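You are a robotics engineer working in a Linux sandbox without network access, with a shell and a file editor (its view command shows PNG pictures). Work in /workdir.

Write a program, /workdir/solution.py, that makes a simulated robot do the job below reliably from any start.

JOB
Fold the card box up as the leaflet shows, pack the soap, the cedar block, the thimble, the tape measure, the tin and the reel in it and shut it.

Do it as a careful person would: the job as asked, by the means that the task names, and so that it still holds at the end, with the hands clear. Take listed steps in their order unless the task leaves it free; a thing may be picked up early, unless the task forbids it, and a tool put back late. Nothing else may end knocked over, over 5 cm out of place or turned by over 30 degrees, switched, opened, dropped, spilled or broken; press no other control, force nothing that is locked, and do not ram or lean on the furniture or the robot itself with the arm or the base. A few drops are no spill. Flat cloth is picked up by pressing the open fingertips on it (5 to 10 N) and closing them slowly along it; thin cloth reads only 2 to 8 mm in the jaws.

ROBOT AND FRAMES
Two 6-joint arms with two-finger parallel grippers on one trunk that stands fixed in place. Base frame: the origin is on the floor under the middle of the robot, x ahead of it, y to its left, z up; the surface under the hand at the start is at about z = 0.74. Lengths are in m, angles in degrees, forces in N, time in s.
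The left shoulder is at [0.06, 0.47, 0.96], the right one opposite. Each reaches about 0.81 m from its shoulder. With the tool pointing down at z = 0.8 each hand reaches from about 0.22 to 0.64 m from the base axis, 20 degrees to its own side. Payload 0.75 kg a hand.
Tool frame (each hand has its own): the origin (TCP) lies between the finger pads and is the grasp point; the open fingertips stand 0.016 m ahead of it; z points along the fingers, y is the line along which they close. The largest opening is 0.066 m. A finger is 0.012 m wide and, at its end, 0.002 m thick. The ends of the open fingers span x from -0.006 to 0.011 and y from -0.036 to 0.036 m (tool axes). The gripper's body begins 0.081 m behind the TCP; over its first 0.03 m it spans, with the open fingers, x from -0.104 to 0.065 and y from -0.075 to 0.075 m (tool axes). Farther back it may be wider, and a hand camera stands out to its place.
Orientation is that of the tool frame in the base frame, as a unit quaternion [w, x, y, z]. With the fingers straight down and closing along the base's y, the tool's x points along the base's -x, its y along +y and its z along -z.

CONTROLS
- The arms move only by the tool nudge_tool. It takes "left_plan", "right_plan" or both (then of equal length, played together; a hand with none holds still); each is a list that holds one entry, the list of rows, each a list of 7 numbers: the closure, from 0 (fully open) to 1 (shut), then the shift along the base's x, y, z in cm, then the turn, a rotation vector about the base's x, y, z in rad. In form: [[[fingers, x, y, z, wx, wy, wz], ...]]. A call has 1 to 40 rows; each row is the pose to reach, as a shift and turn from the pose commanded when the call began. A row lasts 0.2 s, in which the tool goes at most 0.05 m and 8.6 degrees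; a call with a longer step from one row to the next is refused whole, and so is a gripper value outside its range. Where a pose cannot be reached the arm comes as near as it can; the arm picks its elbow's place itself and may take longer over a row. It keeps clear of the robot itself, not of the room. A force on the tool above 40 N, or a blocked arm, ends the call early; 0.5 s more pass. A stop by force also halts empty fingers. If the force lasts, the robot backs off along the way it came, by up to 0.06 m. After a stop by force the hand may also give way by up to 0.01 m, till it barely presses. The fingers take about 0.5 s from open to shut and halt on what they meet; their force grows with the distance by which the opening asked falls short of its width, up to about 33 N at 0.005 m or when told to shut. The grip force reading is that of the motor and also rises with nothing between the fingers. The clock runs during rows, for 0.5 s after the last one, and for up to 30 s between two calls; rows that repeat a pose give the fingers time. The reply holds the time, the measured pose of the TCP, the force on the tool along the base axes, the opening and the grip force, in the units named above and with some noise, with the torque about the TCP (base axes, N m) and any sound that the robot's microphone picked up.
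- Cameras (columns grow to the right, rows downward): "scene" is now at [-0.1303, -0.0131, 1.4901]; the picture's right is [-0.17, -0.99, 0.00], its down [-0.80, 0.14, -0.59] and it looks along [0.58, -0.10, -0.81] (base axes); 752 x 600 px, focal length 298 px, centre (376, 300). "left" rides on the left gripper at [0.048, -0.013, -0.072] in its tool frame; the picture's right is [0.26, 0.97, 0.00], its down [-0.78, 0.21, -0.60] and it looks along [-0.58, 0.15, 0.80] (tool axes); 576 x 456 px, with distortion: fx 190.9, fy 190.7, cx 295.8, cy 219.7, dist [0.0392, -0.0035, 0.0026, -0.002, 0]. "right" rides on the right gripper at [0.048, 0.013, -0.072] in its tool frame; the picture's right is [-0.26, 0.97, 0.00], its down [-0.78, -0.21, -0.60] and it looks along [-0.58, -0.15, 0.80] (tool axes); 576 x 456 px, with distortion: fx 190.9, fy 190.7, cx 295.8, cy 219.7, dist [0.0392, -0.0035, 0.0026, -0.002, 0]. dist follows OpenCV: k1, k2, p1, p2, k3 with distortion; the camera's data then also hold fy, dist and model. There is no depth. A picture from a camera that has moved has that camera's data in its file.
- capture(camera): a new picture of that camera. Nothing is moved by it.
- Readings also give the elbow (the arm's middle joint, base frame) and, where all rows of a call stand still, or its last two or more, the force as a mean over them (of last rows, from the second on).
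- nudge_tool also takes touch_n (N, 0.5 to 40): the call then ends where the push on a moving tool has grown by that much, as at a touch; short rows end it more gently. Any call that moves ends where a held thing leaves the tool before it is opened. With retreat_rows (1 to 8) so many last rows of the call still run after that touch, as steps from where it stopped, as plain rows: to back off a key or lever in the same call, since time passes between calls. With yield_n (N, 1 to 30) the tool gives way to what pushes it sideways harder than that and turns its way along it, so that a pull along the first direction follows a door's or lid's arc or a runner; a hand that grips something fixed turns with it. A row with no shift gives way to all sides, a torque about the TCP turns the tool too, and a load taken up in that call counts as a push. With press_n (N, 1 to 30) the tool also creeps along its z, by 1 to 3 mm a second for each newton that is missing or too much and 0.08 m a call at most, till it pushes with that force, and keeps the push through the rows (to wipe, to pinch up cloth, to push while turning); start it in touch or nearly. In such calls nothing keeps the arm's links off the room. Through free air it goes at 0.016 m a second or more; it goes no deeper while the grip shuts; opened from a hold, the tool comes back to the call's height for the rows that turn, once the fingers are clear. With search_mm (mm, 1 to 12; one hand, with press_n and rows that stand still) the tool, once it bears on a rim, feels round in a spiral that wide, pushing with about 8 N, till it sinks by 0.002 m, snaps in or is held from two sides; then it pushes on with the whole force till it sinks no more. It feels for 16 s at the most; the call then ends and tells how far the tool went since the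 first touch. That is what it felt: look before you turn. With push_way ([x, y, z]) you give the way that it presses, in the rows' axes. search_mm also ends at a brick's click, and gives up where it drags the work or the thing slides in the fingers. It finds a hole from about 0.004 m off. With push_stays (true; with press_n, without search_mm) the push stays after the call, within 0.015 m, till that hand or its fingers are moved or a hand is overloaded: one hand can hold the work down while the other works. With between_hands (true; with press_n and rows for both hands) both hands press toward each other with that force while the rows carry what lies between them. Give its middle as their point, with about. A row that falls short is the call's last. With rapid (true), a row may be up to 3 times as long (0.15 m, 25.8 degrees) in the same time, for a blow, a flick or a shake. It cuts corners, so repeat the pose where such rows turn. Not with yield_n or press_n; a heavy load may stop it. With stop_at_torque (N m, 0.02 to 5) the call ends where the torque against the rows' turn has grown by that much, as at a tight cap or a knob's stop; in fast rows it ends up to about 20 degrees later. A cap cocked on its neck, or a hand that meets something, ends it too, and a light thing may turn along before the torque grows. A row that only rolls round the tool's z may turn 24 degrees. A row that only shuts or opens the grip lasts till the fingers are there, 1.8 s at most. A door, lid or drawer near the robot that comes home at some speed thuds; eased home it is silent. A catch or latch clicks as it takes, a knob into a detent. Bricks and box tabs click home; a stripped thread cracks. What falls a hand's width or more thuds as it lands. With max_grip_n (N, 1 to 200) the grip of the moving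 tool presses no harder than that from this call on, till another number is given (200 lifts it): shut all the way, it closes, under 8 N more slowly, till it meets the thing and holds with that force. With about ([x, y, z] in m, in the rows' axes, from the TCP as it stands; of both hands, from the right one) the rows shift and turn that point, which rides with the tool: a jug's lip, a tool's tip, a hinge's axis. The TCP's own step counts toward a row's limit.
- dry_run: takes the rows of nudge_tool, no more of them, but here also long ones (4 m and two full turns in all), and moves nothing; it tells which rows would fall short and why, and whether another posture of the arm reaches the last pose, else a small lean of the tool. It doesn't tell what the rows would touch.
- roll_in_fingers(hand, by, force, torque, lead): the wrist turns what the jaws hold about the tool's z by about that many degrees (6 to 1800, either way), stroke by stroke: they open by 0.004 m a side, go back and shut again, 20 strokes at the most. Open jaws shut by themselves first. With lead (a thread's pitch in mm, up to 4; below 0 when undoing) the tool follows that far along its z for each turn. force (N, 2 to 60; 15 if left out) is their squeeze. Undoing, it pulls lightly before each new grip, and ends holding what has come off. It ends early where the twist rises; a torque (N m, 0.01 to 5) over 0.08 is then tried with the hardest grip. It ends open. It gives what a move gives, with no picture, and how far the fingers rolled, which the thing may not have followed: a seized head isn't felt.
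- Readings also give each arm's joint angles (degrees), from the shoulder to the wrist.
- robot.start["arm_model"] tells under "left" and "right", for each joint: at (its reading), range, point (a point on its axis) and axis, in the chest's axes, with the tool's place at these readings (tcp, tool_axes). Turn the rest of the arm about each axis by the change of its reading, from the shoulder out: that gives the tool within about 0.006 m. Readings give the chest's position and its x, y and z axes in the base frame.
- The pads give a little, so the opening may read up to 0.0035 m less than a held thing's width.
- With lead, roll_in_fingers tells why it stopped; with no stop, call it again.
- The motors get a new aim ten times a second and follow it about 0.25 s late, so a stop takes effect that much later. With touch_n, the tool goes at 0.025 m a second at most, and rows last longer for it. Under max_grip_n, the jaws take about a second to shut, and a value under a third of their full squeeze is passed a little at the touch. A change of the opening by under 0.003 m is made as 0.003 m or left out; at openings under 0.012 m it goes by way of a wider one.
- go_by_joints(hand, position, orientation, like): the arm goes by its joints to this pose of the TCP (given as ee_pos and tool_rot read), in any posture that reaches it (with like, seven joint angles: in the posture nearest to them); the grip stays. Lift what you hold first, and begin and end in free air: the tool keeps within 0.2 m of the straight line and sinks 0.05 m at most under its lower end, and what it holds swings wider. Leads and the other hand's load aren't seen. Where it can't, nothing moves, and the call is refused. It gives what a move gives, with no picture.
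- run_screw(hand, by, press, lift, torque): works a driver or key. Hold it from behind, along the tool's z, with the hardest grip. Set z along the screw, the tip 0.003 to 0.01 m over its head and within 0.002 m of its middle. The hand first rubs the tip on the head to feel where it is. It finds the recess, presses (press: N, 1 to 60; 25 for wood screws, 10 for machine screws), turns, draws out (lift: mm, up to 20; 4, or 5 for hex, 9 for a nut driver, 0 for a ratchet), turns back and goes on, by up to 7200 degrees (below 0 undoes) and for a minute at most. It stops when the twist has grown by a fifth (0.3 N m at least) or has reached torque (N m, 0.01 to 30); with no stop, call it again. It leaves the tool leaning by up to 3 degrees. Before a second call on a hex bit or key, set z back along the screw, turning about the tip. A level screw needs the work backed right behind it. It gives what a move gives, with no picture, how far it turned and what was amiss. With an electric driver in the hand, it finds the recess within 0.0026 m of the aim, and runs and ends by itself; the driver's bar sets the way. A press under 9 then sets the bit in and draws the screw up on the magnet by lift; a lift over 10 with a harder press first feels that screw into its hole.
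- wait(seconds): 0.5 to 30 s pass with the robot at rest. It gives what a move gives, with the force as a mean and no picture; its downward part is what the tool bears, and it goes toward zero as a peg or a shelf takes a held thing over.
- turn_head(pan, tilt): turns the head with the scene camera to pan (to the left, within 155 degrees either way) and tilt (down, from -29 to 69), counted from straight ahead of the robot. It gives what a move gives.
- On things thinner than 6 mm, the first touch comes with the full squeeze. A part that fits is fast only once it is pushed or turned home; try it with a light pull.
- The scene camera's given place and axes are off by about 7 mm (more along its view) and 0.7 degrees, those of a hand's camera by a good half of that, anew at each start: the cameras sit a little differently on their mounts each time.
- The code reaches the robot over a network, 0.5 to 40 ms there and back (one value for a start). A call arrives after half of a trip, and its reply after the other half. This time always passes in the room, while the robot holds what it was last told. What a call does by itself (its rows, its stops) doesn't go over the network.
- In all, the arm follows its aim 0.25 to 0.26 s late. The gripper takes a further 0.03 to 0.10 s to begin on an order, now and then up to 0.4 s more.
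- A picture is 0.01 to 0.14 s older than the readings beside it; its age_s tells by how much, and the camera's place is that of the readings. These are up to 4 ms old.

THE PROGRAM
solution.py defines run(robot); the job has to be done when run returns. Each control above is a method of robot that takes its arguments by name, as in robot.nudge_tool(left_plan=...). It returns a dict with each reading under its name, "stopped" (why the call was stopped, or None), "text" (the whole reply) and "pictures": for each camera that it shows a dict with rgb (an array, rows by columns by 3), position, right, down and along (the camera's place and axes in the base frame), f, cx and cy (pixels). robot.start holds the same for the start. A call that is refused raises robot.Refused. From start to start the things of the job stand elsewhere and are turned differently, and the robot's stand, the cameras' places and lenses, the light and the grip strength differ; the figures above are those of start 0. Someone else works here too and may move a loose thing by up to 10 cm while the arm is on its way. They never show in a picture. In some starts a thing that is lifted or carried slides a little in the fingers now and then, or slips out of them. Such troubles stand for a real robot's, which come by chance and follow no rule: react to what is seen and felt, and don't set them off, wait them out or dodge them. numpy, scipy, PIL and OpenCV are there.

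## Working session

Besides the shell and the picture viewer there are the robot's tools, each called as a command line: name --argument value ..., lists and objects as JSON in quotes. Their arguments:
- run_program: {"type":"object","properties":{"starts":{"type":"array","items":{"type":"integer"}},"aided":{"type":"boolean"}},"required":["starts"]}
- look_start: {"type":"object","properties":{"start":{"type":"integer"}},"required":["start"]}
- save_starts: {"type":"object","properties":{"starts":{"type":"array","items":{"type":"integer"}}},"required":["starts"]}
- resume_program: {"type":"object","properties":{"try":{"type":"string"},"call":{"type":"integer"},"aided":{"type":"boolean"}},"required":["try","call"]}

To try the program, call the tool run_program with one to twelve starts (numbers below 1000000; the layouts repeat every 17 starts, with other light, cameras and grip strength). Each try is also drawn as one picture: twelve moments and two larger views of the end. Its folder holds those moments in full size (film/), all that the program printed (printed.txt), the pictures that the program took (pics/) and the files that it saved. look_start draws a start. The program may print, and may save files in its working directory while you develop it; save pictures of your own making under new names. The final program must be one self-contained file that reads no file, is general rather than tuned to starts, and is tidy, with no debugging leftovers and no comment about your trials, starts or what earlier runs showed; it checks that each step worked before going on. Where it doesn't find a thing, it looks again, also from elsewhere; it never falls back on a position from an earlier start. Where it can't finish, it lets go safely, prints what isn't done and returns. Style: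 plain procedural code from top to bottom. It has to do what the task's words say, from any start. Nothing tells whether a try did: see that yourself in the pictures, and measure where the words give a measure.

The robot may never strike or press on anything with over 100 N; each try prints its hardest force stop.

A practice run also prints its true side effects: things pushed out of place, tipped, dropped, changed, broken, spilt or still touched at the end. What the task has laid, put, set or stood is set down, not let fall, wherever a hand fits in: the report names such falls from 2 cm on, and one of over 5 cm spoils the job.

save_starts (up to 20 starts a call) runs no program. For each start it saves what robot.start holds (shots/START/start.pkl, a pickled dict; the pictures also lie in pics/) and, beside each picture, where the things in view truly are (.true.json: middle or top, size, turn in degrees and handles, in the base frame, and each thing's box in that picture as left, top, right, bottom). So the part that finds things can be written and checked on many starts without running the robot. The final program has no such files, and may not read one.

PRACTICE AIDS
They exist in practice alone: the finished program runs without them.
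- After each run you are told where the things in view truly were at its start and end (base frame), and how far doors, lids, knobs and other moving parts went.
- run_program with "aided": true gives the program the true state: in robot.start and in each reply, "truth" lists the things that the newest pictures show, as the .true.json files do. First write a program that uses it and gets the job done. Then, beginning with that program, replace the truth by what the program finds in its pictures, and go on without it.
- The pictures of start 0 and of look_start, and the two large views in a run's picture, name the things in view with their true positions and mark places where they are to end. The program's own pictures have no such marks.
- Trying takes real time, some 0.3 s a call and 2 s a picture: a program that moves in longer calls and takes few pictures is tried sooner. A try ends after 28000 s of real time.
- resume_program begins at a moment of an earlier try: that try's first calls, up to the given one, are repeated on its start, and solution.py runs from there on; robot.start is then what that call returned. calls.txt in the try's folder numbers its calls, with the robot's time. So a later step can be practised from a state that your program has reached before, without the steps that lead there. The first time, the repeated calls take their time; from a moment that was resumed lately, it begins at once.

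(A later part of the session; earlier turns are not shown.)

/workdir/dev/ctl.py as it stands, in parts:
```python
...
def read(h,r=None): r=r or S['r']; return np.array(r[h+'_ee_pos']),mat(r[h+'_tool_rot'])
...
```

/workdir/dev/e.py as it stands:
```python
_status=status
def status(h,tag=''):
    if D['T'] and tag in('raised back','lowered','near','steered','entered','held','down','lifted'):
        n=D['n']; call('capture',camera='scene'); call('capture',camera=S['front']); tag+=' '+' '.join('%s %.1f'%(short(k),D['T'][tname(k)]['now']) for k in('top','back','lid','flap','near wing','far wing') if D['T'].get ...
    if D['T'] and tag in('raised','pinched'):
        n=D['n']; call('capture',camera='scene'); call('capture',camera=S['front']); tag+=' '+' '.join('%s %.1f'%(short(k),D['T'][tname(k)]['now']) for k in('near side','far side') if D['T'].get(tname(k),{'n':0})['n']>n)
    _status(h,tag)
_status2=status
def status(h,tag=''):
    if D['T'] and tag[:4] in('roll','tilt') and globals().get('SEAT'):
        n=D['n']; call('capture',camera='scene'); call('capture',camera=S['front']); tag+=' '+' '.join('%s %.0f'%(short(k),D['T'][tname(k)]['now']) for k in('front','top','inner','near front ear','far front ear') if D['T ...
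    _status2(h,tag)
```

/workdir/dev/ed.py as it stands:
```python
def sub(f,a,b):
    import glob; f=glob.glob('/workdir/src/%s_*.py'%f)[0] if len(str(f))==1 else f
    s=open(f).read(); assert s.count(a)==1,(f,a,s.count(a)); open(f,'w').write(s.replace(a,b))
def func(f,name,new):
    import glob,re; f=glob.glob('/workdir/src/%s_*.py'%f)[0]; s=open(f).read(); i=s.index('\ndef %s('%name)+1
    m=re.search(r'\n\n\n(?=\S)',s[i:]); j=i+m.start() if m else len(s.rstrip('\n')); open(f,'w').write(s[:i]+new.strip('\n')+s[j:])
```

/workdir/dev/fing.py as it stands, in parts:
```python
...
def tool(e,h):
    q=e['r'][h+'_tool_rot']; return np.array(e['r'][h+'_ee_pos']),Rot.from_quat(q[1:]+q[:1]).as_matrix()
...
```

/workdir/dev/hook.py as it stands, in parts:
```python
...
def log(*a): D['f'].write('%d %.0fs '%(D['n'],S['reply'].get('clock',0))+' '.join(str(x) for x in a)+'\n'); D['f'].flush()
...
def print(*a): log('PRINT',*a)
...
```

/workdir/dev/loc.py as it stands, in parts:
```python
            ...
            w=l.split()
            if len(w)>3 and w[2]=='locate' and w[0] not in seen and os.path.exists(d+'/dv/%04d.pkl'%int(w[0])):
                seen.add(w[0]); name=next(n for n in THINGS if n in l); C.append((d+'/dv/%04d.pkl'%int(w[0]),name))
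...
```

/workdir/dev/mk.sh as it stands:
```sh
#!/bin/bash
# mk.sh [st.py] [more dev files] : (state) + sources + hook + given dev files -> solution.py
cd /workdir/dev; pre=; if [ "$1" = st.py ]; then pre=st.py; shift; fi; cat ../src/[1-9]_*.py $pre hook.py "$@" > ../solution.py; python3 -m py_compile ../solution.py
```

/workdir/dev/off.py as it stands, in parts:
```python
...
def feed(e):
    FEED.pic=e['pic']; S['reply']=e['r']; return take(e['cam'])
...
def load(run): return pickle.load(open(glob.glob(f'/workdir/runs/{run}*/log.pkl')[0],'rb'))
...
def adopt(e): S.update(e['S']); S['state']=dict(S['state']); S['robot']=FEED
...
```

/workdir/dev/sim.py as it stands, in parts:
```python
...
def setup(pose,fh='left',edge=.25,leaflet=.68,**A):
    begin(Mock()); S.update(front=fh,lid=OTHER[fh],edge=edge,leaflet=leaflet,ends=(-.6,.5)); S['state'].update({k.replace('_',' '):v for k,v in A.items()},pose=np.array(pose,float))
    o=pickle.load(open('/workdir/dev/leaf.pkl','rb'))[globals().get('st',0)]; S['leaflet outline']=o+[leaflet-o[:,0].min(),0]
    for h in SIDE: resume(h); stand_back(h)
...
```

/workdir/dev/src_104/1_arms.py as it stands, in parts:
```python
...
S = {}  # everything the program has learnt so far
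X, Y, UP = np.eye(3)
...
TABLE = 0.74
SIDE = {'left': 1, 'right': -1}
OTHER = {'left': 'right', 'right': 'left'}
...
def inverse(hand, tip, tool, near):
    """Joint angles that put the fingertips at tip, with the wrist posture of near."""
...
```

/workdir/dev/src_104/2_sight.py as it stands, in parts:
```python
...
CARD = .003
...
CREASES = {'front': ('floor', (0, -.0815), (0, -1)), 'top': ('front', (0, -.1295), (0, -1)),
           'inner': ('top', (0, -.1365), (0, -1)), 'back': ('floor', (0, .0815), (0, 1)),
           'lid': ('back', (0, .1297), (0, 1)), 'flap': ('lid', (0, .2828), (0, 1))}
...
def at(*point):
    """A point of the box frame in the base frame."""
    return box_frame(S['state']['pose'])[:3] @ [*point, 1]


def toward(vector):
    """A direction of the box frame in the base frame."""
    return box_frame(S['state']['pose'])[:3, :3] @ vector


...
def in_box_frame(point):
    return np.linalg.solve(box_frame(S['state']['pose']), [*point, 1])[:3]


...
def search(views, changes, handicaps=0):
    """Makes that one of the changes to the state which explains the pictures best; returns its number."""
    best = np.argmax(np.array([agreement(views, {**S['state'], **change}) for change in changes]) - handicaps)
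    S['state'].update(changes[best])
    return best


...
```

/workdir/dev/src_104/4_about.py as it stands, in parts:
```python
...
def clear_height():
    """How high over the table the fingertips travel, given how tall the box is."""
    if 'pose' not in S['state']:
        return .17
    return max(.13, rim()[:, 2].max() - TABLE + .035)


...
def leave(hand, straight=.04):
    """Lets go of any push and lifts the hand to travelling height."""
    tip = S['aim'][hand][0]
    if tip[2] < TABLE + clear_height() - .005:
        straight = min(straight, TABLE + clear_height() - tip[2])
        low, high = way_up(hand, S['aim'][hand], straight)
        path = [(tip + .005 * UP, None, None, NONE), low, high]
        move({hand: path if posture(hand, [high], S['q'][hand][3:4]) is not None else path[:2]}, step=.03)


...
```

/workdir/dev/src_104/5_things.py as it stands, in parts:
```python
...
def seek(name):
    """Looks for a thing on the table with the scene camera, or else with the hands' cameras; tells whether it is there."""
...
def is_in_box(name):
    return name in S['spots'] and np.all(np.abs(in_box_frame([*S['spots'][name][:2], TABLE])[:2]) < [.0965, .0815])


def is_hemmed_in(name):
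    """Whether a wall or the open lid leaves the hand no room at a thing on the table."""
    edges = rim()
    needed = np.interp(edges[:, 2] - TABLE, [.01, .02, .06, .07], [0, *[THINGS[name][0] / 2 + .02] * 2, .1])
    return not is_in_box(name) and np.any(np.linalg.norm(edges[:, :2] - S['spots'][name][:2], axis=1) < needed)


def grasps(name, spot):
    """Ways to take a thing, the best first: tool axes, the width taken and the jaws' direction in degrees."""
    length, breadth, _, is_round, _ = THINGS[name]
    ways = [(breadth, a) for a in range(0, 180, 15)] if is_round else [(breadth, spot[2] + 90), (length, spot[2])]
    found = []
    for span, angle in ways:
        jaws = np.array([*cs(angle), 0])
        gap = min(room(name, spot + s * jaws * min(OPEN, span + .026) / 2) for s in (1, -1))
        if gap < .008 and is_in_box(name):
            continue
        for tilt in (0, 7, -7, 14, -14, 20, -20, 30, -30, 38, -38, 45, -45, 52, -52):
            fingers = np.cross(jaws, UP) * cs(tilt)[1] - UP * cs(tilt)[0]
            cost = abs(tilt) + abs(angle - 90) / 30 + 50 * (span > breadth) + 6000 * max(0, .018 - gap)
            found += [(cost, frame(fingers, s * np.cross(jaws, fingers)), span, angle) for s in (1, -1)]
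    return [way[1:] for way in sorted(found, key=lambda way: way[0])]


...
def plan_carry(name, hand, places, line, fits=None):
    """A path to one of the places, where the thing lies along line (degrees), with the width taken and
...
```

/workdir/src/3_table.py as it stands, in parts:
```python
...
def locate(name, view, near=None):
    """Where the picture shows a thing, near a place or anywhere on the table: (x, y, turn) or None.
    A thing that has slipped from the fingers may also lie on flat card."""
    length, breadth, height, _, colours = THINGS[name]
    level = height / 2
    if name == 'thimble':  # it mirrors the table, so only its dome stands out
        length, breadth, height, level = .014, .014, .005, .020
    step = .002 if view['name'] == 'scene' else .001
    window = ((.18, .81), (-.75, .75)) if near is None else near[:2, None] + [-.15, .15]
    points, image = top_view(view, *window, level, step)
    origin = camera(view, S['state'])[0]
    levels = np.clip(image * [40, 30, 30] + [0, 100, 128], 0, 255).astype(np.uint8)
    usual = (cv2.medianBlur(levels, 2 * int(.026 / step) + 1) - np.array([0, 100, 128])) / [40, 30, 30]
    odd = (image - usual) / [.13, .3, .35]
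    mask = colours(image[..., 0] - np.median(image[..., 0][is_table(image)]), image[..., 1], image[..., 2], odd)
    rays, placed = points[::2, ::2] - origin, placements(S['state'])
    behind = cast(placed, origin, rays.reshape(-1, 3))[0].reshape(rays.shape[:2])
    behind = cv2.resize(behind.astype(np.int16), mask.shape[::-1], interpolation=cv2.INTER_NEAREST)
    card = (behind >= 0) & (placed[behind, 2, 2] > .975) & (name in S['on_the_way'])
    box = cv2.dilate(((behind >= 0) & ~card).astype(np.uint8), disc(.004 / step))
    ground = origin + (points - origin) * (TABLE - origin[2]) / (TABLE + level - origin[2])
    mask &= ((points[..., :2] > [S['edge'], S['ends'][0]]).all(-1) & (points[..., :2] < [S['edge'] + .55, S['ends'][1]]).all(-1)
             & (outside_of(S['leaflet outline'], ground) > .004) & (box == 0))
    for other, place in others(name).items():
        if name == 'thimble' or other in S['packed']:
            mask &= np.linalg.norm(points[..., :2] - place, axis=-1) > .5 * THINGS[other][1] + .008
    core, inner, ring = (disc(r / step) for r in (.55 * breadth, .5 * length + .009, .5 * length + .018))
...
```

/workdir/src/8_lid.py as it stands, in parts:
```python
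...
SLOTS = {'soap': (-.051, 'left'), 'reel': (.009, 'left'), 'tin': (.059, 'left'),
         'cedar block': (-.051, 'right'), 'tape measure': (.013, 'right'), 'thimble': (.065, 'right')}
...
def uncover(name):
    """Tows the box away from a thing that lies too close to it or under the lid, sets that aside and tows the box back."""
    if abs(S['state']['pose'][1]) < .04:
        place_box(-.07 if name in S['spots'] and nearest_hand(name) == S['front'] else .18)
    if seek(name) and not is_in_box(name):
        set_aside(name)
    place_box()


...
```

```bash
cd /workdir && f(){ echo "== $1"; awk -v a=$2 -v b=$3 '$1>=a && $1<=b' runs/106_start$1/log.txt | grep -v "^[0-9]* [0-9]*s    ! " | grep -E "$4|PRINT|look|put" | grep -v None | cut -c1-115; }; f 23 559 721 soap; f 21 727 767 cedar; sed -n '/^def rim/,/^$/p' src/2_sight.py
```

```text
== 23
559 926s PRINT pack soap: TEST DROP at 0.183 -> [-0.063  0.178  0.02 ] tilt 8
565 933s look r 0.48 0.409 -0.019 -6.8 err 3 -12 -6.8 tilt 15 | 
569 936s look r 0.80 0.412 -0.017 -5.4 err 6 -10 -5.4 tilt 15 | back 10? lid 2? flap 119?
575 945s look r 0.69 0.404 -0.023 -2.4 err -2 -16 -2.4 tilt 15 | 
581 954s look r 0.79 0.400 0.176 -2.9 err -8 -19 -2.9 tilt 5 | back 10(5)
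584 956s look r 0.80 0.401 0.178 -3.0 err -7 -17 -3.0 tilt 5 | back 10(5)
587 958s look r 0.80 0.400 0.178 -3.4 err -8 -17 -3.4 tilt 5 | back 10(5)
596 972s locate soap right [  0.447  -0.019 166.696] err [-10.9  -0.3] -8  TILT
608 992s    put soap r tip [   7.4 -222.5    4.8] err [ 1.2 -0.4 -1.2] F [-1. -1.  1.] w 0.0362 f 9.2
614 1000s look r 0.96 0.401 0.197 -2.7 err -8 -0 -0.7 | 
614 1000s PRINT pack soap: the box has moved
621 1012s look r 0.90 0.401 0.198 -2.7 err -8 1 -0.7 | 
624 1016s locate soap right [   0.414   -0.4   -174.368] err [-4.6 -2.2] 1  
629 1026s PRINT pack soap: stopped in row 13 (right hand): the held thing left the tool; the commanded pose is now 
637 1034s look r 0.88 0.402 0.198 -2.7 err -7 1 -0.7 | 
641 1037s look r 0.96 0.402 0.201 -2.2 err -7 4 -0.2 | back 3(6) lid 12? flap 58?
646 1045s locate soap right [   0.4     -0.418 -178.123] err [-3.6 -1.6] 1  
653 1058s    put soap r tip [   8.7 -251.1    3.9] err [ 3.9 -1.8 -2.1] F [-0. -0.  1.] w 0.0355 f 8.4
659 1066s look r 0.96 0.401 0.198 -2.5 err -8 1 -0.5 | 
664 1073s look r 1.00 0.400 0.001 0.6 err -8 3 -0.4 | 
673 1087s locate soap right [   0.405   -0.452 -179.392] err [-4.5 -2.2] 2  
680 1100s    put soap r tip [   4.4 -479.3    4.6] err [ 1.2  0.  -1.4] F [-1.  0.  3.] w 0.0355 f 8.6
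686 1107s look r 0.98 0.401 0.002 0.8 err -6 4 -0.2 | back 1(6) lid 15(9) flap 58?
689 1114s locate soap right [ 0.391 -0.481 48.252] err [-6.5 -2.9] -1  
693 1120s locate soap right [ 0.392 -0.479 48.613] err [-4.9 -1.5] 0  
699 1131s    put soap r tip [   4.7 -447.8    4.5] err [ 2.   0.4 -1.5] F [-0.  0.  1.] w 0.0355 f 8.7
705 1139s look r 0.98 0.401 0.002 0.8 err -6 4 -0.2 | back 1(6) lid 15(9) flap 58?
708 1145s locate soap right [  0.39   -0.451 101.282] err [-7.5 -3.3] 0  
712 1151s locate soap right [  0.391  -0.449 101.496] err [-6.5 -0.8] 0  
719 1163s    put soap r tip [  19.3 -477.6    4.6] err [ 1.8  0.3 -1.4] F [-0.  0.  2.] w 0.0355 f 8.4
721 1166s PRINT Not done: "pack soap" and the steps after it.  Packed: nothing.
== 21
727 1170s PRINT pack cedar block: TEST DROP at 0.122 -> [-0.093  0.095  0.018] tilt 18
734 1180s look l 0.96 0.402 0.003 0.4 err 3 -2 -0.6 | 
738 1183s look l 0.99 0.403 0.003 0.9 err 4 -2 -0.1 | back 18(18) lid 11? flap 68?
740 1187s locate cedar block scene [   0.519   -0.091 -169.126] err [22.3 -0.9] -1  TILT
744 1192s look l 0.99 0.403 0.003 0.9 err 4 -2 -0.1 | 
751 1201s look l 0.93 0.400 0.179 -0.5 err 4 -2 -0.5 | 
757 1211s locate cedar block scene [  0.516   0.086 172.23 ] err [21.6  1.6] -19  TILT
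760 1215s locate cedar block left [ 0.513  0.084 80.582] err [18.6  0.2] 70  TILT
760 1215s PRINT pack cedar block: the left hand cannot reach [0.516 0.086 0.876]
767 1222s PRINT pack cedar block: the left hand cannot reach [0.519 0.083 0.87 ]
def rim_points():
    """Points along all panel edges: panel number, flat place and outward direction."""
    found = []
    for number, corners in enumerate(CORNERS):
        for a, b in zip(corners, np.roll(corners, -1, 0)):
            count = int(np.linalg.norm(b - a) / SPACING)
            for t in (np.arange(count) + .5) / max(count, 1):
                out = unit([a[1] - b[1], b[0] - a[0], 0, 0])
                found.append((number, a + t * (b - a), out * np.sign(out @ (a - corners.mean(0)))))
    return [np.array(column) for column in zip(*found)]

def rim():
    """Points along all edges of the box as it stands."""
    return np.einsum('nij,nj->ni', placements(S['state'])[RIM_PANEL, :3], RIM_POINT)
```

```bash
cd /workdir && cat dev/off.py | head -30; sed -n '/^def take/,/^$/p' src/2_sight.py; cat dev/loc2.py | head -30
```

```text
# offline helpers: load the sources, feed logged pictures
import sys,glob,pickle,time,json,numpy as np
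np.set_printoptions(precision=3,suppress=True,linewidth=200)
for f in sorted(glob.glob('/workdir/src/[1-9]_*.py')): exec(compile(open(f).read(),f,'exec'))
class Feed:
    class Refused(Exception): pass
    def capture(s,camera): return dict(text='',pictures={camera:s.pic})
FEED=Feed()
def fresh():
    S.clear(); S.update(robot=FEED,clicks=0,tint={},mounts={},spots={},front='left',edge=.24,leaflet=.68,state={**{n:0. for n in CREASES},**{k:np.zeros(6) for k in('left','right','left mount','right mount','scene mount')},'pose':np.array([.4,0,0.])})
def feed(e):
    FEED.pic=e['pic']; S['reply']=e['r']; return take(e['cam'])
TN={'front':'front wall','top':'wall top','inner':'inner wall','back':'back wall','lid':'lid','flap':'lid flap'}
def tname(n):
    if n in TN: return 'card box '+TN[n]
    near='right' if S['front']=='left' else 'left'
    return 'card box '+n.replace('near',near).replace('far',OTHER[near]).replace('wing','lid wing')
def truestate(T,st):
    st=dict(st); b=T['card box']; m=SIDE[S['front']]
    st['pose']=np.array([b['centre'][0],m*b['centre'][1],m*((b['yaw']+(0 if m>0 else 180))%360-180)])
    for n in CREASES:
        if tname(n) in T: st[n]=T[tname(n)]['now']
    return st
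def draw(view,pic,state,scale=1):
    im=(255*(pic['rgb']/255.)**.75).astype(np.uint8); im=cv2.resize(im,None,fx=scale,fy=scale,interpolation=cv2.INTER_CUBIC); e=visible_edges(view,state)
    for p,f in zip(e['pixel'],e['free']): cv2.circle(im,tuple(((p+.5)*scale-.5).round().astype(int).tolist()),1,(255,0,0) if f else (0,80,255),-1)
    return im
def sheet(ims,cols,size=(576,456)):
    ims=[cv2.resize(i,size,interpolation=cv2.INTER_AREA) for i in ims]; ims+=[0*ims[0]]*(-len(ims)%cols)
    cv2.imwrite('/workdir/dev/v.png',np.vstack([np.hstack(ims[k:k+cols]) for k in range(0,len(ims),cols)])[...,::-1])
def take(name):
    """A picture in three channels: log brightness, warmth (table 0, card 1), greyness (table 0, grey 1)."""
    picture = call('capture', camera=name)['pictures'][name]
    red, green, blue = cv2.split(np.log(cv2.GaussianBlur(picture['rgb'].astype(np.float32), (0, 0), .8) + 4))
    tints = np.dstack([red - green, blue - green])
    if name not in S['tint']:
        S['tint'][name] = table_tint(tints[green > 4])
    mix = np.column_stack([CARD_TINT / (CARD_TINT @ CARD_TINT), [2.4, 4.7]])
    image = np.dstack([(red + green) / 2, (tints - S['tint'][name]) @ mix]).astype(np.float32)
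    axes = Rotation.from_matrix(np.column_stack([picture[k] for k in ('right', 'down', 'along')])).as_matrix()
    view = {'name': name, 'image': image, 'place': np.array(picture['position']), 'axes': axes,
            'focal': np.array([picture['f'], picture.get('fy', picture['f'])]),
            'centre': np.array([picture['cx'], picture['cy']]) - .5, 'dist': picture.get('dist', np.zeros(5))}
    if name in SIDE:
        tcp, tool = reading(name)
        place = S['mounts'].setdefault(name, tool.T @ (view['place'] - tcp))
        view.update(joints=joints(name), place=place, axes=tool.T @ axes)
    return view

# offline test of locate(on_card) on logged pictures with packed things
exec(open('/workdir/dev/off.py').read())
import collections,multiprocessing
src=open('/workdir/src/3_table.py').read(); src=src[src.index('def locate'):].replace("    middle = points[","    G.update(score=score,points=points)\n    middle = points["); G={}; exec(src)
def one(d):
    L=open(d+'/log.txt').read(); out=[]
    m=re.search(r'(\d+) \d+s MARK place_box',L); m2=re.search(r'(\d+) \d+s MARK pack thimble',L)
    if not m or not m2: return out
    fs=[f for f in sorted(glob.glob(d+'/dv/*.pkl')) if int(m.group(1))-1<=int(f[-8:-4])<=int(m2.group(1))+6]
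    for f in (fs[:1]+fs[-3:] if 'all' not in sys.argv else fs):
        e=pickle.load(open(f,'rb'))
        if not e['truth'] or 'leaflet outline' not in e['S']: continue
        adopt(e); T={t['name']:t for t in e['truth']}; v=feed(e); P=list(S['packed'])
        for n in THINGS:
            if n not in T or T[n]['centre'][2]>.76: continue
            t=np.array(T[n]['centre'][:2]); inbox=np.abs(t-[.4,0]).max()<.1
            if e['cam']!='scene' and not inbox: continue
            S['spots']={k:np.array([*T[k]['centre'][:2],0]) for k in THINGS if k in T and k!=n and k not in P}; S['on_the_way']={n}
            S['packed']={k:(SLOTS[k][0],-.023 if SLOTS[k][1]==S['front'] else .034,CARD) for k in P if k!=n}
            r=locate(n,v,None if e['cam']=='scene' else np.array([.4,0,0])); ok=r is not None and np.linalg.norm(r[:2]-t)<.02
            near=np.linalg.norm(G['points'][...,:2]-t,axis=-1)<.05
            out.append((n,e['cam']=='scene',bool(inbox),'ok' if ok else 'none' if r is None else 'BAD',G['score'][near].max(),G['score'][~near].max(),f[14:],G['points'][~near][G['score'][~near].argmax()][:2]))
    return out
if __name__=='__main__':
    cv2.setNumThreads(1)
    R=sum(multiprocessing.Pool(2).map(one,[d for d in sorted(glob.glob('/workdir/runs/*')) if 96<=int(d.split('/')[-1][:3])<=101]),[])
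    pickle.dump(R,open('/tmp/loc2.pkl','wb'))
    for n in THINGS:
        for sc,ib in((True,False),(True,True),(False,True)):
            r=[x for x in R if x[:3]==(n,sc,ib)]
```

```bash
cd /workdir && sed -n '/^def adopt/,/^$/p' dev/off.py | head -8; cat > dev/loc3.py <<'E'
# offline: locate a dropped thing in the scene pictures taken after its drop, for several flatness limits
exec(open('/workdir/dev/off.py').read())
src=open('/workdir/src/3_table.py').read(); src=src[src.index('def locate'):].replace("    middle = points[","    G.update(score=score,points=points)\n    middle = points[").replace('> .975','> G["lim"]'); G={}; exec(src)
for d in sorted(glob.glob('/workdir/runs/10[56]_*')):
    L=open(d+'/log.txt').read()
    for m in re.finditer(r'(\d+) \d+s PRINT pack ([a-z ]+): TEST DROP at \S+ -> \[(.*?)\] tilt (\d+)',L):
        n0,name,p=int(m.group(1)),m.group(2),np.array(m.group(3).split(),float)
        if not(.08<p[1]<.28 and abs(p[0])<.1): continue
        k=re.search(r'(\d+) \d+s locate %s scene'%name,L[m.end():]) 
        if not k: print(d[-11:],name,'no log'); continue
        e=pickle.load(open(d+'/dv/%04d.pkl'%int(k.group(1)),'rb')); adopt(e); v=feed(e); T={t['name']:t for t in e['truth']}
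        if name not in T: print(d[-11:],name,'hidden'); continue
        t=np.array(T[name]['centre'][:2]); o=[]
        for G['lim'] in(.975,.92,.8):
            r=locate(name,v); near=np.linalg.norm(G['points'][...,:2]-t,axis=-1)<.05
            o.append('%s %.2f/%.2f'%(None if r is None else np.round(1000*(r[:2]-t)),G['score'][near].max(),G['score'][~near].max()))
        print(d[-11:],name,p,m.group(4),'back %.0f lid %.0f'%(S['state']['back'],S['state']['lid']),' | '.join(o))
E
python3 dev/loc3.py
```

```text
def adopt(e): S.update(e['S']); S['state']=dict(S['state']); S['robot']=FEED
def dv(run): return [pickle.load(open(f,'rb')) for f in sorted(glob.glob(f'/workdir/runs/{run}/dv/*.pkl'))]
def dv1(run,n):
    f=min(glob.glob(f'/workdir/runs/{run}/dv/*.pkl'),key=lambda f:abs(int(f[-8:-4])-n)); return pickle.load(open(f,'rb'))
105_start20 thimble [-0.067  0.094  0.015] 80 back 22 lid 12 None -0.04/0.00 | [-3.  2.] 0.70/0.00 | [-3.  2.] 0.70/0.00
105_start21 tape measure [0.047 0.186 0.019] 7 back 21 lid 15 None -0.22/0.00 | None -0.22/0.00 | None -0.16/0.00
105_start22 cedar block [-0.03   0.091  0.018] 16 back 17 lid 17 None -0.02/0.00 | [ 2. -0.] 0.81/0.00 | [ 2. -0.] 0.86/0.00
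105_start23 soap [-0.054  0.107  0.021] 90 back 23 lid 11 None -0.16/0.03 | [-1.  1.] 0.49/0.03 | [-1.  1.] 0.53/0.03
105_start27 thimble [-0.054  0.094  0.016] 77 back 16 lid 19 None -0.10/0.00 | [-2.  1.] 0.68/0.00 | [-2.  1.] 0.68/0.00
106_start21 cedar block [-0.093  0.095  0.018] 18 back 18 lid 11 [22. -1.] 0.52/0.00 | [ 7. -4.] 0.66/0.00 | [ 7. -4.] 0.71/0.00
106_start23 soap no log
106_start25 cedar block [-0.068  0.087  0.022] 107 back 18 lid 10 None 0.05/0.00 | [17. -7.] 0.32/0.00 | [17. -7.] 0.39/0.00
106_start25 tape measure [0.001 0.127 0.018] 11 back 8 lid 6 None 0.01/0.00 | [14. -6.] 0.52/0.00 | [14. -6.] 0.52/0.00
106_start28 tin hidden
106_start29 tape measure [-0.006  0.09   0.015] 11 back 13 lid 13 None -0.09/0.00 | [7. 0.] 0.42/0.00 | [7. 0.] 0.43/0.00
106_start31 cedar block [0.03  0.135 0.022] 16 back 3 lid 15 None -0.05/0.00 | [ 8. -3.] 0.90/0.00 | [ 8. -3.] 0.90/0.00
106_start31 tape measure no log
```

```bash
cd /workdir && python3 - <<'E'
exec(open('dev/ed.py').read())
sub(3,"placed[behind, 2, 2] > .975","placed[behind, 2, 2] > .92")
sub(3,"may also lie on flat card.","may also lie on nearly level card.")
sub(4,"""        straight = min(straight, TABLE + clear_height() - tip[2])
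        low, high""","""        straight = min(straight, TABLE + clear_height() - tip[2])
        if inverse(hand, tip + straight * UP, S['aim'][hand][1], S['q'][hand]) is None:
            straight = 0
        low, high""")
sub(5,"""def is_hemmed_in(name):""","""def is_on_card(name):
    \"\"\"Whether a thing lies in the box or on its open lid.\"\"\"
    x, y, _ = in_box_frame([*S['spots'][name][:2], TABLE])
    return abs(x) < .0965 and -.0815 < y < .26


def is_hemmed_in(name):""")
sub(5,"return not is_in_box(name) and np.any(","return not is_on_card(name) and np.any(")
sub(5,"if gap < .008 and is_in_box(name):","if gap < .008 and is_on_card(name):")
sub(8,"if seek(name) and not is_in_box(name):","if seek(name) and not is_on_card(name):")
E
cat > dev/m_side.py <<'E'
exec(open('/workdir/dev/sim.py').read())
LAY=pickle.load(open('/workdir/dev/lay.pkl','rb'))
for st in (0,2,6,13):
  pose,front,edge,leaf=LAY[st]
  for shift in (0,.035):
    o=[]
    for name,(x,row) in SLOTS.items():
        hand=OTHER[row]; setup([max(.40,edge+.11),shift*(1 if hand!=front else -1),0],front,edge,leaf)
        S['state'].update({**dict.fromkeys(CREASES,90.),'back':22,'lid':14,'flap':60,'near wing':97,'far wing':97})
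        def fits(tool):
            lean=-tool[:,2]@toward(X); return abs(lean)<.36 and abs(x+.047*lean)<.074
        k=0
        for px in (.35,.45,.55):
            S['spots']={name:np.array([px,SIDE[hand]*.42,0.])}
            k+=plan_carry(name,hand,[at(x,-.023 if row==front else .034,CARD)],0,fits) is not None
        o.append('%s %d'%(name,k))
    print(st,front,round(edge,2),shift,o)
E
python3 dev/m_side.py
```

```text
0 left 0.24 0 ['soap 1', 'reel 3', 'tin 3', 'cedar block 0', 'tape measure 3', 'thimble 3']
0 left 0.24 0.035 ['soap 0', 'reel 3', 'tin 3', 'cedar block 0', 'tape measure 0', 'thimble 3']
2 left 0.23 0 ['soap 1', 'reel 3', 'tin 3', 'cedar block 0', 'tape measure 3', 'thimble 3']
2 left 0.23 0.035 ['soap 0', 'reel 3', 'tin 3', 'cedar block 0', 'tape measure 0', 'thimble 3']
6 right 0.28 0 ['soap 0', 'reel 3', 'tin 3', 'cedar block 1', 'tape measure 3', 'thimble 3']
6 right 0.28 0.035 ['soap 0', 'reel 0', 'tin 3', 'cedar block 0', 'tape measure 3', 'thimble 3']
13 left 0.24 0 ['soap 1', 'reel 3', 'tin 3', 'cedar block 0', 'tape measure 3', 'thimble 3']
13 left 0.24 0.035 ['soap 0', 'reel 3', 'tin 3', 'cedar block 0', 'tape measure 0', 'thimble 3']
```

```bash
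cd /workdir && python3 dev/m_all.py 2 2>&1 | grep -E '^[0-9]' | cut -d' ' -f1,2 | tr '\n' ';'; dev/mk.sh e.py droplid.py
```

```text
0 ok;1 ok;2 ok;3 ok;4 ok;5 ok;6 ok;7 ok;8 ok;9 ok;10 ok;11 ok;12 ok;13 ok;14 ok;15 ok;16 ok;
```

run_program --starts '[21,23,25,28,29]' --aided true

```text
start 21: the program ran to its end; ended at 1375 s after 860 calls; force stops 0; side effects: none; picture: runs/107_start21/film.png
truly, at the start (base frame, m): card box middle [0.477, 0.011, 0.741], turned 175.0 degrees; soap middle [0.321, 0.267, 0.75], turned -178.0 degrees; card box inside top [0.477, 0.01, 0.743], turned 175.0 degrees; cedar block middle [0.607, -0.363, 0.749], turned 130.0 degrees; thimble middle [0.281, -0.293, 0.751], turned -144.0 degrees; tape measure middle [0.32, -0.374, 0.748], turned -85.0 degrees; tin middle [0.627, 0.255, 0.749], turned -8.0 degrees; reel middle [0.524, 0.27, 0.752], turned 6.0 degrees; card box right front ear middle [0.366, 0.128, 0.741], turned to -0.0 degrees (shut 90.0, open 0.0); card box right side middle [0.357, 0.021, 0.741], turned to 0.0 degrees (shut 90.0, open 0.0); card box right lid wing middle [0.35, -0.188, 0.741], turned to 0.0 degrees (shut 90.0, open 0.0); card box right back ear middle [0.349, -0.084, 0.741], turned to 0.0 degrees (shut 90.0, open 0.0); card box front wall middle [0.486, 0.117, 0.741], turned to -0.0 degrees (shut 90.0, open 0.0); card box wall top middle [0.488, 0.144, 0.741], turned to -0.0 degrees (shut 90.0, open 0.0); card box inner wall middle [0.49, 0.171, 0.741], turned to 0.0 degrees (shut 90.0, open 0.0); card box lid middle [0.461, -0.194, 0.741], turned to 0.0 degrees (shut 90.0, open 0.0)
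truly, at the end (base frame, m): card box middle [0.4, 0.011, 0.741], turned -178.0 degrees
truly, parts that move: card box right front ear turns from 90 (shut) to 0 (open) degrees: -0 at the start, -0 to 148.6 on the way, 89.8 at the end; card box right side turns from 90 (shut) to 0 (open) degrees: 0 at the start, 0 to 131.7 on the way, 89.8 at the end; card box right lid wing turns from 90 (shut) to 0 (open) degrees: 0 at the start, 0 to 164 on the way, 95.3 at the end; card box right back ear turns from 90 (shut) to 0 (open) degrees: 0 at the start, 0 to 145.4 on the way, 90 at the end; card box front wall turns from 90 (shut) to 0 (open) degrees: -0 at the start, -0 to 91.4 on the way, 89.4 at the end; card box wall top turns from 90 (shut) to 0 (open) degrees: -0 at the start, -0 to 97.5 on the way, 84.7 at the end; card box inner wall turns from 90 (shut) to 0 (open) degrees: 0 at the start, -2.7 to 109.8 on the way, 94.4 at the end; card box lid turns from 90 (shut) to 0 (open) degrees: 0 at the start, -0.4 to 94.5 on the way, 94.5 at the end

start 23: the program ran to its end; ended at 1626 s after 1042 calls; force stops 0; side effects: care soap was dropped, not set down; picture: runs/107_start23/film.png
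truly, at the start (base frame, m): card box middle [0.452, -0.073, 0.741], turned 12.0 degrees; soap middle [0.428, 0.318, 0.75], turned 37.0 degrees; card box inside top [0.452, -0.071, 0.743], turned 12.0 degrees; cedar block middle [0.617, -0.493, 0.749], turned -94.0 degrees; thimble middle [0.487, -0.321, 0.751], turned 158.0 degrees; tape measure middle [0.703, -0.363, 0.748], turned 53.0 degrees; tin middle [0.392, 0.415, 0.749], turned 146.0 degrees; reel middle [0.343, 0.308, 0.752], turned -77.0 degrees; card box left lid wing middle [0.301, 0.109, 0.741], turned to 0.0 degrees (shut 90.0, open 0.0); card box lid middle [0.41, 0.129, 0.741], turned to 0.0 degrees (shut 90.0, open 0.0); card box lid flap middle [0.391, 0.223, 0.741], turned to 0.0 degrees (shut 90.0, open 0.0); card box left side middle [0.334, -0.098, 0.741], turned to 0.0 degrees (shut 90.0, open 0.0); card box left back ear middle [0.313, 0.005, 0.741], turned to 0.0 degrees (shut 90.0, open 0.0); card box back wall middle [0.431, 0.03, 0.741], turned to -0.0 degrees (shut 90.0, open 0.0); card box left front ear middle [0.356, -0.203, 0.741], turned to -0.0 degrees (shut 90.0, open 0.0); card box right lid wing middle [0.518, 0.154, 0.741], turned to 0.0 degrees (shut 90.0, open 0.0)
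truly, at the end (base frame, m): card box middle [0.427, -0.056, 0.741], turned -3.0 degrees; soap middle [0.48, 0.025, 0.757], turned -3.0 degrees; card box inside top [0.427, -0.054, 0.743], turned -3.0 degrees; cedar block middle [0.479, -0.081, 0.752], turned -2.0 degrees; thimble middle [0.356, -0.076, 0.754], turned 154.0 degrees; tape measure middle [0.415, -0.08, 0.751], turned -11.0 degrees; tin middle [0.354, -0.046, 0.752], turned 164.0 degrees; reel middle [0.417, -0.002, 0.755], turned -26.0 degrees
truly, parts that move: card box left lid wing turns from 90 (shut) to 0 (open) degrees: 0 at the start, -0.3 to 164.3 on the way, 98.6 at the end; card box lid turns from 90 (shut) to 0 (open) degrees: 0 at the start, -0.4 to 127.9 on the way, 77.5 at the end; card box lid flap turns from 90 (shut) to 0 (open) degrees: 0 at the start, -29 to 130.8 on the way, 73.8 at the end; card box left side turns from 90 (shut) to 0 (open) degrees: 0 at the start, 0 to 132.2 on the way, 89.2 at the end; card box left back ear turns from 90 (shut) to 0 (open) degrees: 0 at the start, 0 to 170.8 on the way, 103.5 at the end; card box back wall turns from 90 (shut) to 0 (open) degrees: -0 at the start, -0.3 to 46 on the way, 9.8 at the end; card box left front ear turns from 90 (shut) to 0 (open) degrees: -0 at the start, -0 to 144.5 on the way, 90.8 at the end; card box right lid wing turns from 90 (shut) to 0 (open) degrees: 0 at the start, -0.1 to 164 on the way, 98.4 at the end

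start 25: the program ran to its end; ended at 1384 s after 903 calls; force stops 0; side effects: none; picture: runs/107_start25/film.png
truly, at the start (base frame, m): card box middle [0.485, 0.01, 0.741], turned 166.0 degrees; soap middle [0.415, 0.371, 0.75], turned 84.0 degrees; card box inside top [0.485, 0.008, 0.743], turned 166.0 degrees; cedar block middle [0.584, -0.458, 0.749], turned -83.0 degrees; thimble middle [0.526, -0.419, 0.751], turned 63.0 degrees; tape measure middle [0.623, -0.27, 0.748], turned 33.0 degrees; tin middle [0.345, 0.281, 0.749], turned 76.0 degrees; reel middle [0.516, 0.268, 0.752], turned 68.0 degrees; card box right lid wing middle [0.328, -0.167, 0.741], turned to 0.0 degrees (shut 90.0, open 0.0); card box right back ear middle [0.343, -0.063, 0.741], turned to 0.0 degrees (shut 90.0, open 0.0); card box lid middle [0.436, -0.19, 0.741], turned to 0.0 degrees (shut 90.0, open 0.0); card box back wall middle [0.46, -0.093, 0.741], turned to -0.0 degrees (shut 90.0, open 0.0); card box lid flap middle [0.413, -0.284, 0.741], turned to 0.0 degrees (shut 90.0, open 0.0); card box right side middle [0.368, 0.039, 0.741], turned to 0.0 degrees (shut 90.0, open 0.0); card box right front ear middle [0.394, 0.143, 0.741], turned to -0.0 degrees (shut 90.0, open 0.0); card box left lid wing middle [0.542, -0.22, 0.741], turned to 0.0 degrees (shut 90.0, open 0.0)
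truly, at the end (base frame, m): card box middle [0.395, 0.009, 0.741], turned -180.0 degrees
truly, parts that move: card box right lid wing turns from 90 (shut) to 0 (open) degrees: 0 at the start, 0 to 162.5 on the way, 93.7 at the end; card box right back ear turns from 90 (shut) to 0 (open) degrees: 0 at the start, 0 to 146.1 on the way, 90 at the end; card box lid turns from 90 (shut) to 0 (open) degrees: 0 at the start, -0.4 to 94.4 on the way, 94.3 at the end; card box back wall turns from 90 (shut) to 0 (open) degrees: -0 at the start, -1.3 to 90.5 on the way, 87.5 at the end; card box lid flap turns from 90 (shut) to 0 (open) degrees: 0 at the start, -22.7 to 104.8 on the way, 85.4 at the end; card box right side turns from 90 (shut) to 0 (open) degrees: 0 at the start, 0 to 132.3 on the way, 89.5 at the end; card box right front ear turns from 90 (shut) to 0 (open) degrees: -0 at the start, -0 to 144.6 on the way, 89.6 at the end; card box left lid wing turns from 90 (shut) to 0 (open) degrees: 0 at the start, 0 to 172 on the way, 103.3 at the end

start 28: the program ran to its end; ended at 1369 s after 873 calls; force stops 0; side effects: care buttons was dropped, not set down; picture: runs/107_start28/film.png
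truly, at the start (base frame, m): card box middle [0.443, -0.026, 0.741], turned -3.0 degrees; soap middle [0.574, 0.424, 0.75], turned 90.0 degrees; card box inside top [0.443, -0.025, 0.743], turned -3.0 degrees; cedar block middle [0.349, -0.341, 0.749], turned 111.0 degrees; thimble middle [0.63, -0.059, 0.751], turned -50.0 degrees; tape measure middle [0.63, -0.293, 0.748], turned -177.0 degrees; tin middle [0.736, 0.34, 0.749], turned 35.0 degrees; reel middle [0.529, 0.333, 0.752], turned -7.0 degrees; card box left lid wing middle [0.345, 0.189, 0.741], turned to 0.0 degrees (shut 90.0, open 0.0); card box left back ear middle [0.329, 0.086, 0.741], turned to 0.0 degrees (shut 90.0, open 0.0); card box left front ear middle [0.316, -0.126, 0.741], turned to -0.0 degrees (shut 90.0, open 0.0); card box wall top middle [0.435, -0.159, 0.741], turned to -0.0 degrees (shut 90.0, open 0.0); card box front wall middle [0.436, -0.132, 0.741], turned to -0.0 degrees (shut 90.0, open 0.0); card box inner wall middle [0.433, -0.186, 0.741], turned to 0.0 degrees (shut 90.0, open 0.0); card box lid middle [0.455, 0.18, 0.741], turned to 0.0 degrees (shut 90.0, open 0.0); card box left side middle [0.322, -0.019, 0.741], turned to 0.0 degrees (shut 90.0, open 0.0)
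truly, at the end (base frame, m): card box middle [0.407, -0.009, 0.741], turned 0.0 degrees
truly, parts that move: card box left lid wing turns from 90 (shut) to 0 (open) degrees: 0 at the start, -0.1 to 172 on the way, 94.1 at the end; card box left back ear turns from 90 (shut) to 0 (open) degrees: 0 at the start, 0 to 144.3 on the way, 90 at the end; card box left front ear turns from 90 (shut) to 0 (open) degrees: -0 at the start, -0 to 145.3 on the way, 90.1 at the end; card box wall top turns from 90 (shut) to 0 (open) degrees: -0 at the start, -1.5 to 97.3 on the way, 81.7 at the end; card box front wall turns from 90 (shut) to 0 (open) degrees: -0 at the start, -0 to 91.4 on the way, 89.5 at the end; card box inner wall turns from 90 (shut) to 0 (open) degrees: 0 at the start, 0 to 105.7 on the way, 97.4 at the end; card box lid turns from 90 (shut) to 0 (open) degrees: 0 at the start, -0.6 to 91.5 on the way, 91.5 at the end; card box left side turns from 90 (shut) to 0 (open) degrees: 0 at the start, 0 to 131.3 on the way, 89.2 at the end

start 29: the program ran to its end; ended at 1259 s after 776 calls; force stops 0; side effects: care cedar was dropped, not set down; cedar block was let fall 13 cm into its place; picture: runs/107_start29/film.png
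truly, at the start (base frame, m): card box middle [0.418, 0.077, 0.741], turned 178.0 degrees; soap middle [0.365, 0.345, 0.75], turned -33.0 degrees; card box inside top [0.418, 0.076, 0.743], turned 178.0 degrees; cedar block middle [0.568, -0.324, 0.749], turned -159.0 degrees; thimble middle [0.623, -0.189, 0.751], turned -9.0 degrees; tape measure middle [0.492, -0.322, 0.748], turned -178.0 degrees; tin middle [0.344, 0.424, 0.749], turned -173.0 degrees; reel middle [0.628, 0.406, 0.752], turned 113.0 degrees; card box right back ear middle [0.295, -0.024, 0.741], turned to 0.0 degrees (shut 90.0, open 0.0); card box right lid wing middle [0.302, -0.129, 0.741], turned to 0.0 degrees (shut 90.0, open 0.0); card box right front ear middle [0.301, 0.188, 0.741], turned to -0.0 degrees (shut 90.0, open 0.0); card box back wall middle [0.415, -0.028, 0.741], turned to -0.0 degrees (shut 90.0, open 0.0); card box lid middle [0.412, -0.129, 0.741], turned to 0.0 degrees (shut 90.0, open 0.0); card box right side middle [0.298, 0.081, 0.741], turned to 0.0 degrees (shut 90.0, open 0.0); card box front wall middle [0.421, 0.183, 0.741], turned to -0.0 degrees (shut 90.0, open 0.0); card box wall top middle [0.422, 0.21, 0.741], turned to -0.0 degrees (shut 90.0, open 0.0)
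truly, at the end (base frame, m): card box middle [0.396, 0.004, 0.741], turned 180.0 degrees; cedar block middle [0.658, 0.04, 0.749], turned 87.0 degrees; drum head middle [0.418, -0.755, 0.749], turned -90.0 degrees
truly, parts that move: card box right back ear turns from 90 (shut) to 0 (open) degrees: 0 at the start, 0 to 146.6 on the way, 90 at the end; card box right lid wing turns from 90 (shut) to 0 (open) degrees: 0 at the start, 0 to 172 on the way, 98.5 at the end; card box right front ear turns from 90 (shut) to 0 (open) degrees: -0 at the start, -0 to 147 on the way, 89.6 at the end; card box back wall turns from 90 (shut) to 0 (open) degrees: -0 at the start, -0.3 to 90.5 on the way, 87.6 at the end; card box lid turns from 90 (shut) to 0 (open) degrees: 0 at the start, -0.5 to 94.9 on the way, 94.9 at the end; card box right side turns from 90 (shut) to 0 (open) degrees: 0 at the start, 0 to 132.7 on the way, 90.2 at the end; card box front wall turns from 90 (shut) to 0 (open) degrees: -0 at the start, -0 to 91.4 on the way, 89.5 at the end; card box wall top turns from 90 (shut) to 0 (open) degrees: -0 at the start, -0 to 98.8 on the way, 80.8 at the end
```

```bash
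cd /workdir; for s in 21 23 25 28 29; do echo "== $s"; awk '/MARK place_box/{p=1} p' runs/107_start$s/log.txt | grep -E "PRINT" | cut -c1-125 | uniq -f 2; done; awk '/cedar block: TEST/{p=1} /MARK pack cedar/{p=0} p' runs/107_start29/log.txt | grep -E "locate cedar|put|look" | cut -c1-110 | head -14
```

```text
== 21
608 984s PRINT drops {'tape measure': 0.19736453530407178, 'cedar block': 0.12230557198014404}
614 997s PRINT pack soap: the soap is not in the fingers
685 1113s PRINT pack cedar block: TEST DROP at 0.122 -> [-0.087  0.096  0.019] tilt 20
744 1207s PRINT pack tape measure: TEST DROP at 0.197 -> [0.05  0.178 0.017] tilt 7
771 1240s PRINT pack thimble: go_by_joints refused: it found no way there; nothing moved
859 1369s PRINT The box is folded, packed and shut.
== 23
547 917s PRINT drops {'reel': 0.2108060363247072, 'soap': 0.18331041838859619}
560 939s PRINT pack soap: TEST DROP at 0.183 -> [-0.059  0.179  0.02 ] tilt 8
572 952s PRINT pack soap: the soap is out of reach
607 993s PRINT pack reel: TEST DROP at 0.211 -> [0.009 0.203 0.025] tilt 6
743 1197s PRINT shut lid: the right hand cannot reach [0.404 0.075 0.983]
782 1246s PRINT shut lid: the box has moved
1041 1622s PRINT Not done: "shut lid" and the steps after it.  Packed: soap, reel, tin, cedar block, tape measure, thimble.
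== 25
582 934s PRINT drops {'tape measure': 0.1736837278877653, 'cedar block': 0.14343268225169203}
589 946s PRINT pack soap: the soap is not in the fingers
656 1052s PRINT pack cedar block: TEST DROP at 0.143 -> [-0.11   0.095  0.016] tilt 144
784 1220s PRINT pack tape measure: TEST DROP at 0.174 -> [-0.011  0.127  0.018] tilt 10
817 1256s PRINT pack thimble: go_by_joints refused: it found no way there; nothing moved
902 1380s PRINT The box is folded, packed and shut.
== 28
617 998s PRINT drops {'soap': 0.17654184185327274, 'tin': 0.201097415164405}
627 1013s PRINT pack soap: the soap is not in the fingers
650 1047s PRINT pack soap: TEST DROP at 0.177 -> [-0.016  0.156  0.017] tilt 172
680 1087s PRINT pack reel: go_by_joints refused: it found no way there; nothing moved
707 1122s PRINT pack tin: go_by_joints refused: it found no way there; nothing moved
748 1182s PRINT pack tin: TEST DROP at 0.201 -> [-0.024  0.074  0.014] tilt 176
872 1363s PRINT The box is folded, packed and shut.
== 29
562 946s PRINT drops {'cedar block': 0.19779305157581345, 'tape measure': 0.12300725846440702}
621 1044s PRINT pack cedar block: TEST DROP at 0.198 -> [-0.261 -0.04   0.009] tilt 0
632 1058s PRINT pack cedar block: the cedar block is out of reach
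663 1096s PRINT pack tape measure: TEST DROP at 0.123 -> [-0.008  0.091  0.015] tilt 10
775 1252s PRINT The box is shut, but this slipped and was not seen in it: cedar block.
626 1051s look l 0.82 0.394 0.000 -0.7 err -3 0 -0.7 | 
630 1054s look l 0.98 0.397 0.000 -0.2 err -0 0 -0.2 | back 18(17) lid 10? flap 66?
636 1061s look l 0.88 0.395 0.001 -0.2 err -2 1 -0.2 | 
641 1065s look l 0.88 0.396 0.001 -0.2 err -1 1 -0.2 | 
646 1069s look l 0.85 0.395 0.001 -0.1 err -2 1 -0.1 | 
651 1074s look l 0.84 0.395 0.001 -0.1 err -2 1 -0.1 | 
```

```bash
cd /workdir && python3 - <<'E'
import pickle,glob,numpy as np
for s,a,b in((21,606,628),(25,580,603),(28,615,641)):
    print('==',s)
    for f in sorted(glob.glob(f'runs/107_start{s}/dv/*.pkl')):
        n=int(f[-8:-4])
        if a<=n<=b:
            e=pickle.load(open(f,'rb')); t=[t for t in e['truth'] if t['name']=='soap']
            print(n,e['cam'],t and (t[0]['centre'],t[0]['yaw'],t[0]['tilt']))
E
for s in 21 25 28; do awk '/MARK place_box/{p=1} /not in the fingers/{if(p){print;exit}} p' runs/107_start$s/log.txt | grep -v drops | cut -c1-120; done
```

```text
== 21
608 scene ([0.316, 0.402, 0.75], -180.0, 0)
611 left ([0.316, 0.402, 0.75], -180.0, 0)
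621 scene ([0.291, 0.34, 0.75], 174.0, 0)
622 left ([0.291, 0.34, 0.75], 174.0, 0)
624 scene ([0.291, 0.34, 0.75], 174.0, 0)
627 left ([0.291, 0.34, 0.75], 174.0, 0)
== 25
582 scene ([0.415, 0.371, 0.75], 84.0, 0)
585 left ([0.415, 0.371, 0.75], 84.0, 0)
596 scene ([0.379, 0.312, 0.75], 81.0, 0)
597 left ([0.379, 0.312, 0.75], 81.0, 0)
599 scene ([0.379, 0.312, 0.75], 81.0, 0)
602 left ([0.379, 0.312, 0.75], 81.0, 0)
== 28
617 scene ([0.574, 0.424, 0.75], 90.0, 0)
620 left ([0.574, 0.424, 0.75], 90.0, 0)
634 scene ([0.533, 0.493, 0.75], 89.0, 0)
635 right ([0.533, 0.493, 0.75], 89.0, 0)
637 scene ([0.533, 0.493, 0.75], 89.0, 0)
640 left ([0.533, 0.493, 0.75], 89.0, 0)
608 984s MARK place_box
611 990s locate soap left [  0.32    0.401 179.984] err [ 3.9 -0.5] 0  
614 997s PRINT pack soap: the soap is not in the fingers
582 934s MARK place_box
585 938s locate soap left [ 0.424  0.365 84.118] err [ 8.5 -6.1] 0  
589 946s PRINT pack soap: the soap is not in the fingers
617 998s MARK place_box
620 1003s locate soap left [ 0.572  0.421 89.789] err [-2.3 -3. ] 0  
627 1013s PRINT pack soap: the soap is not in the fingers
```

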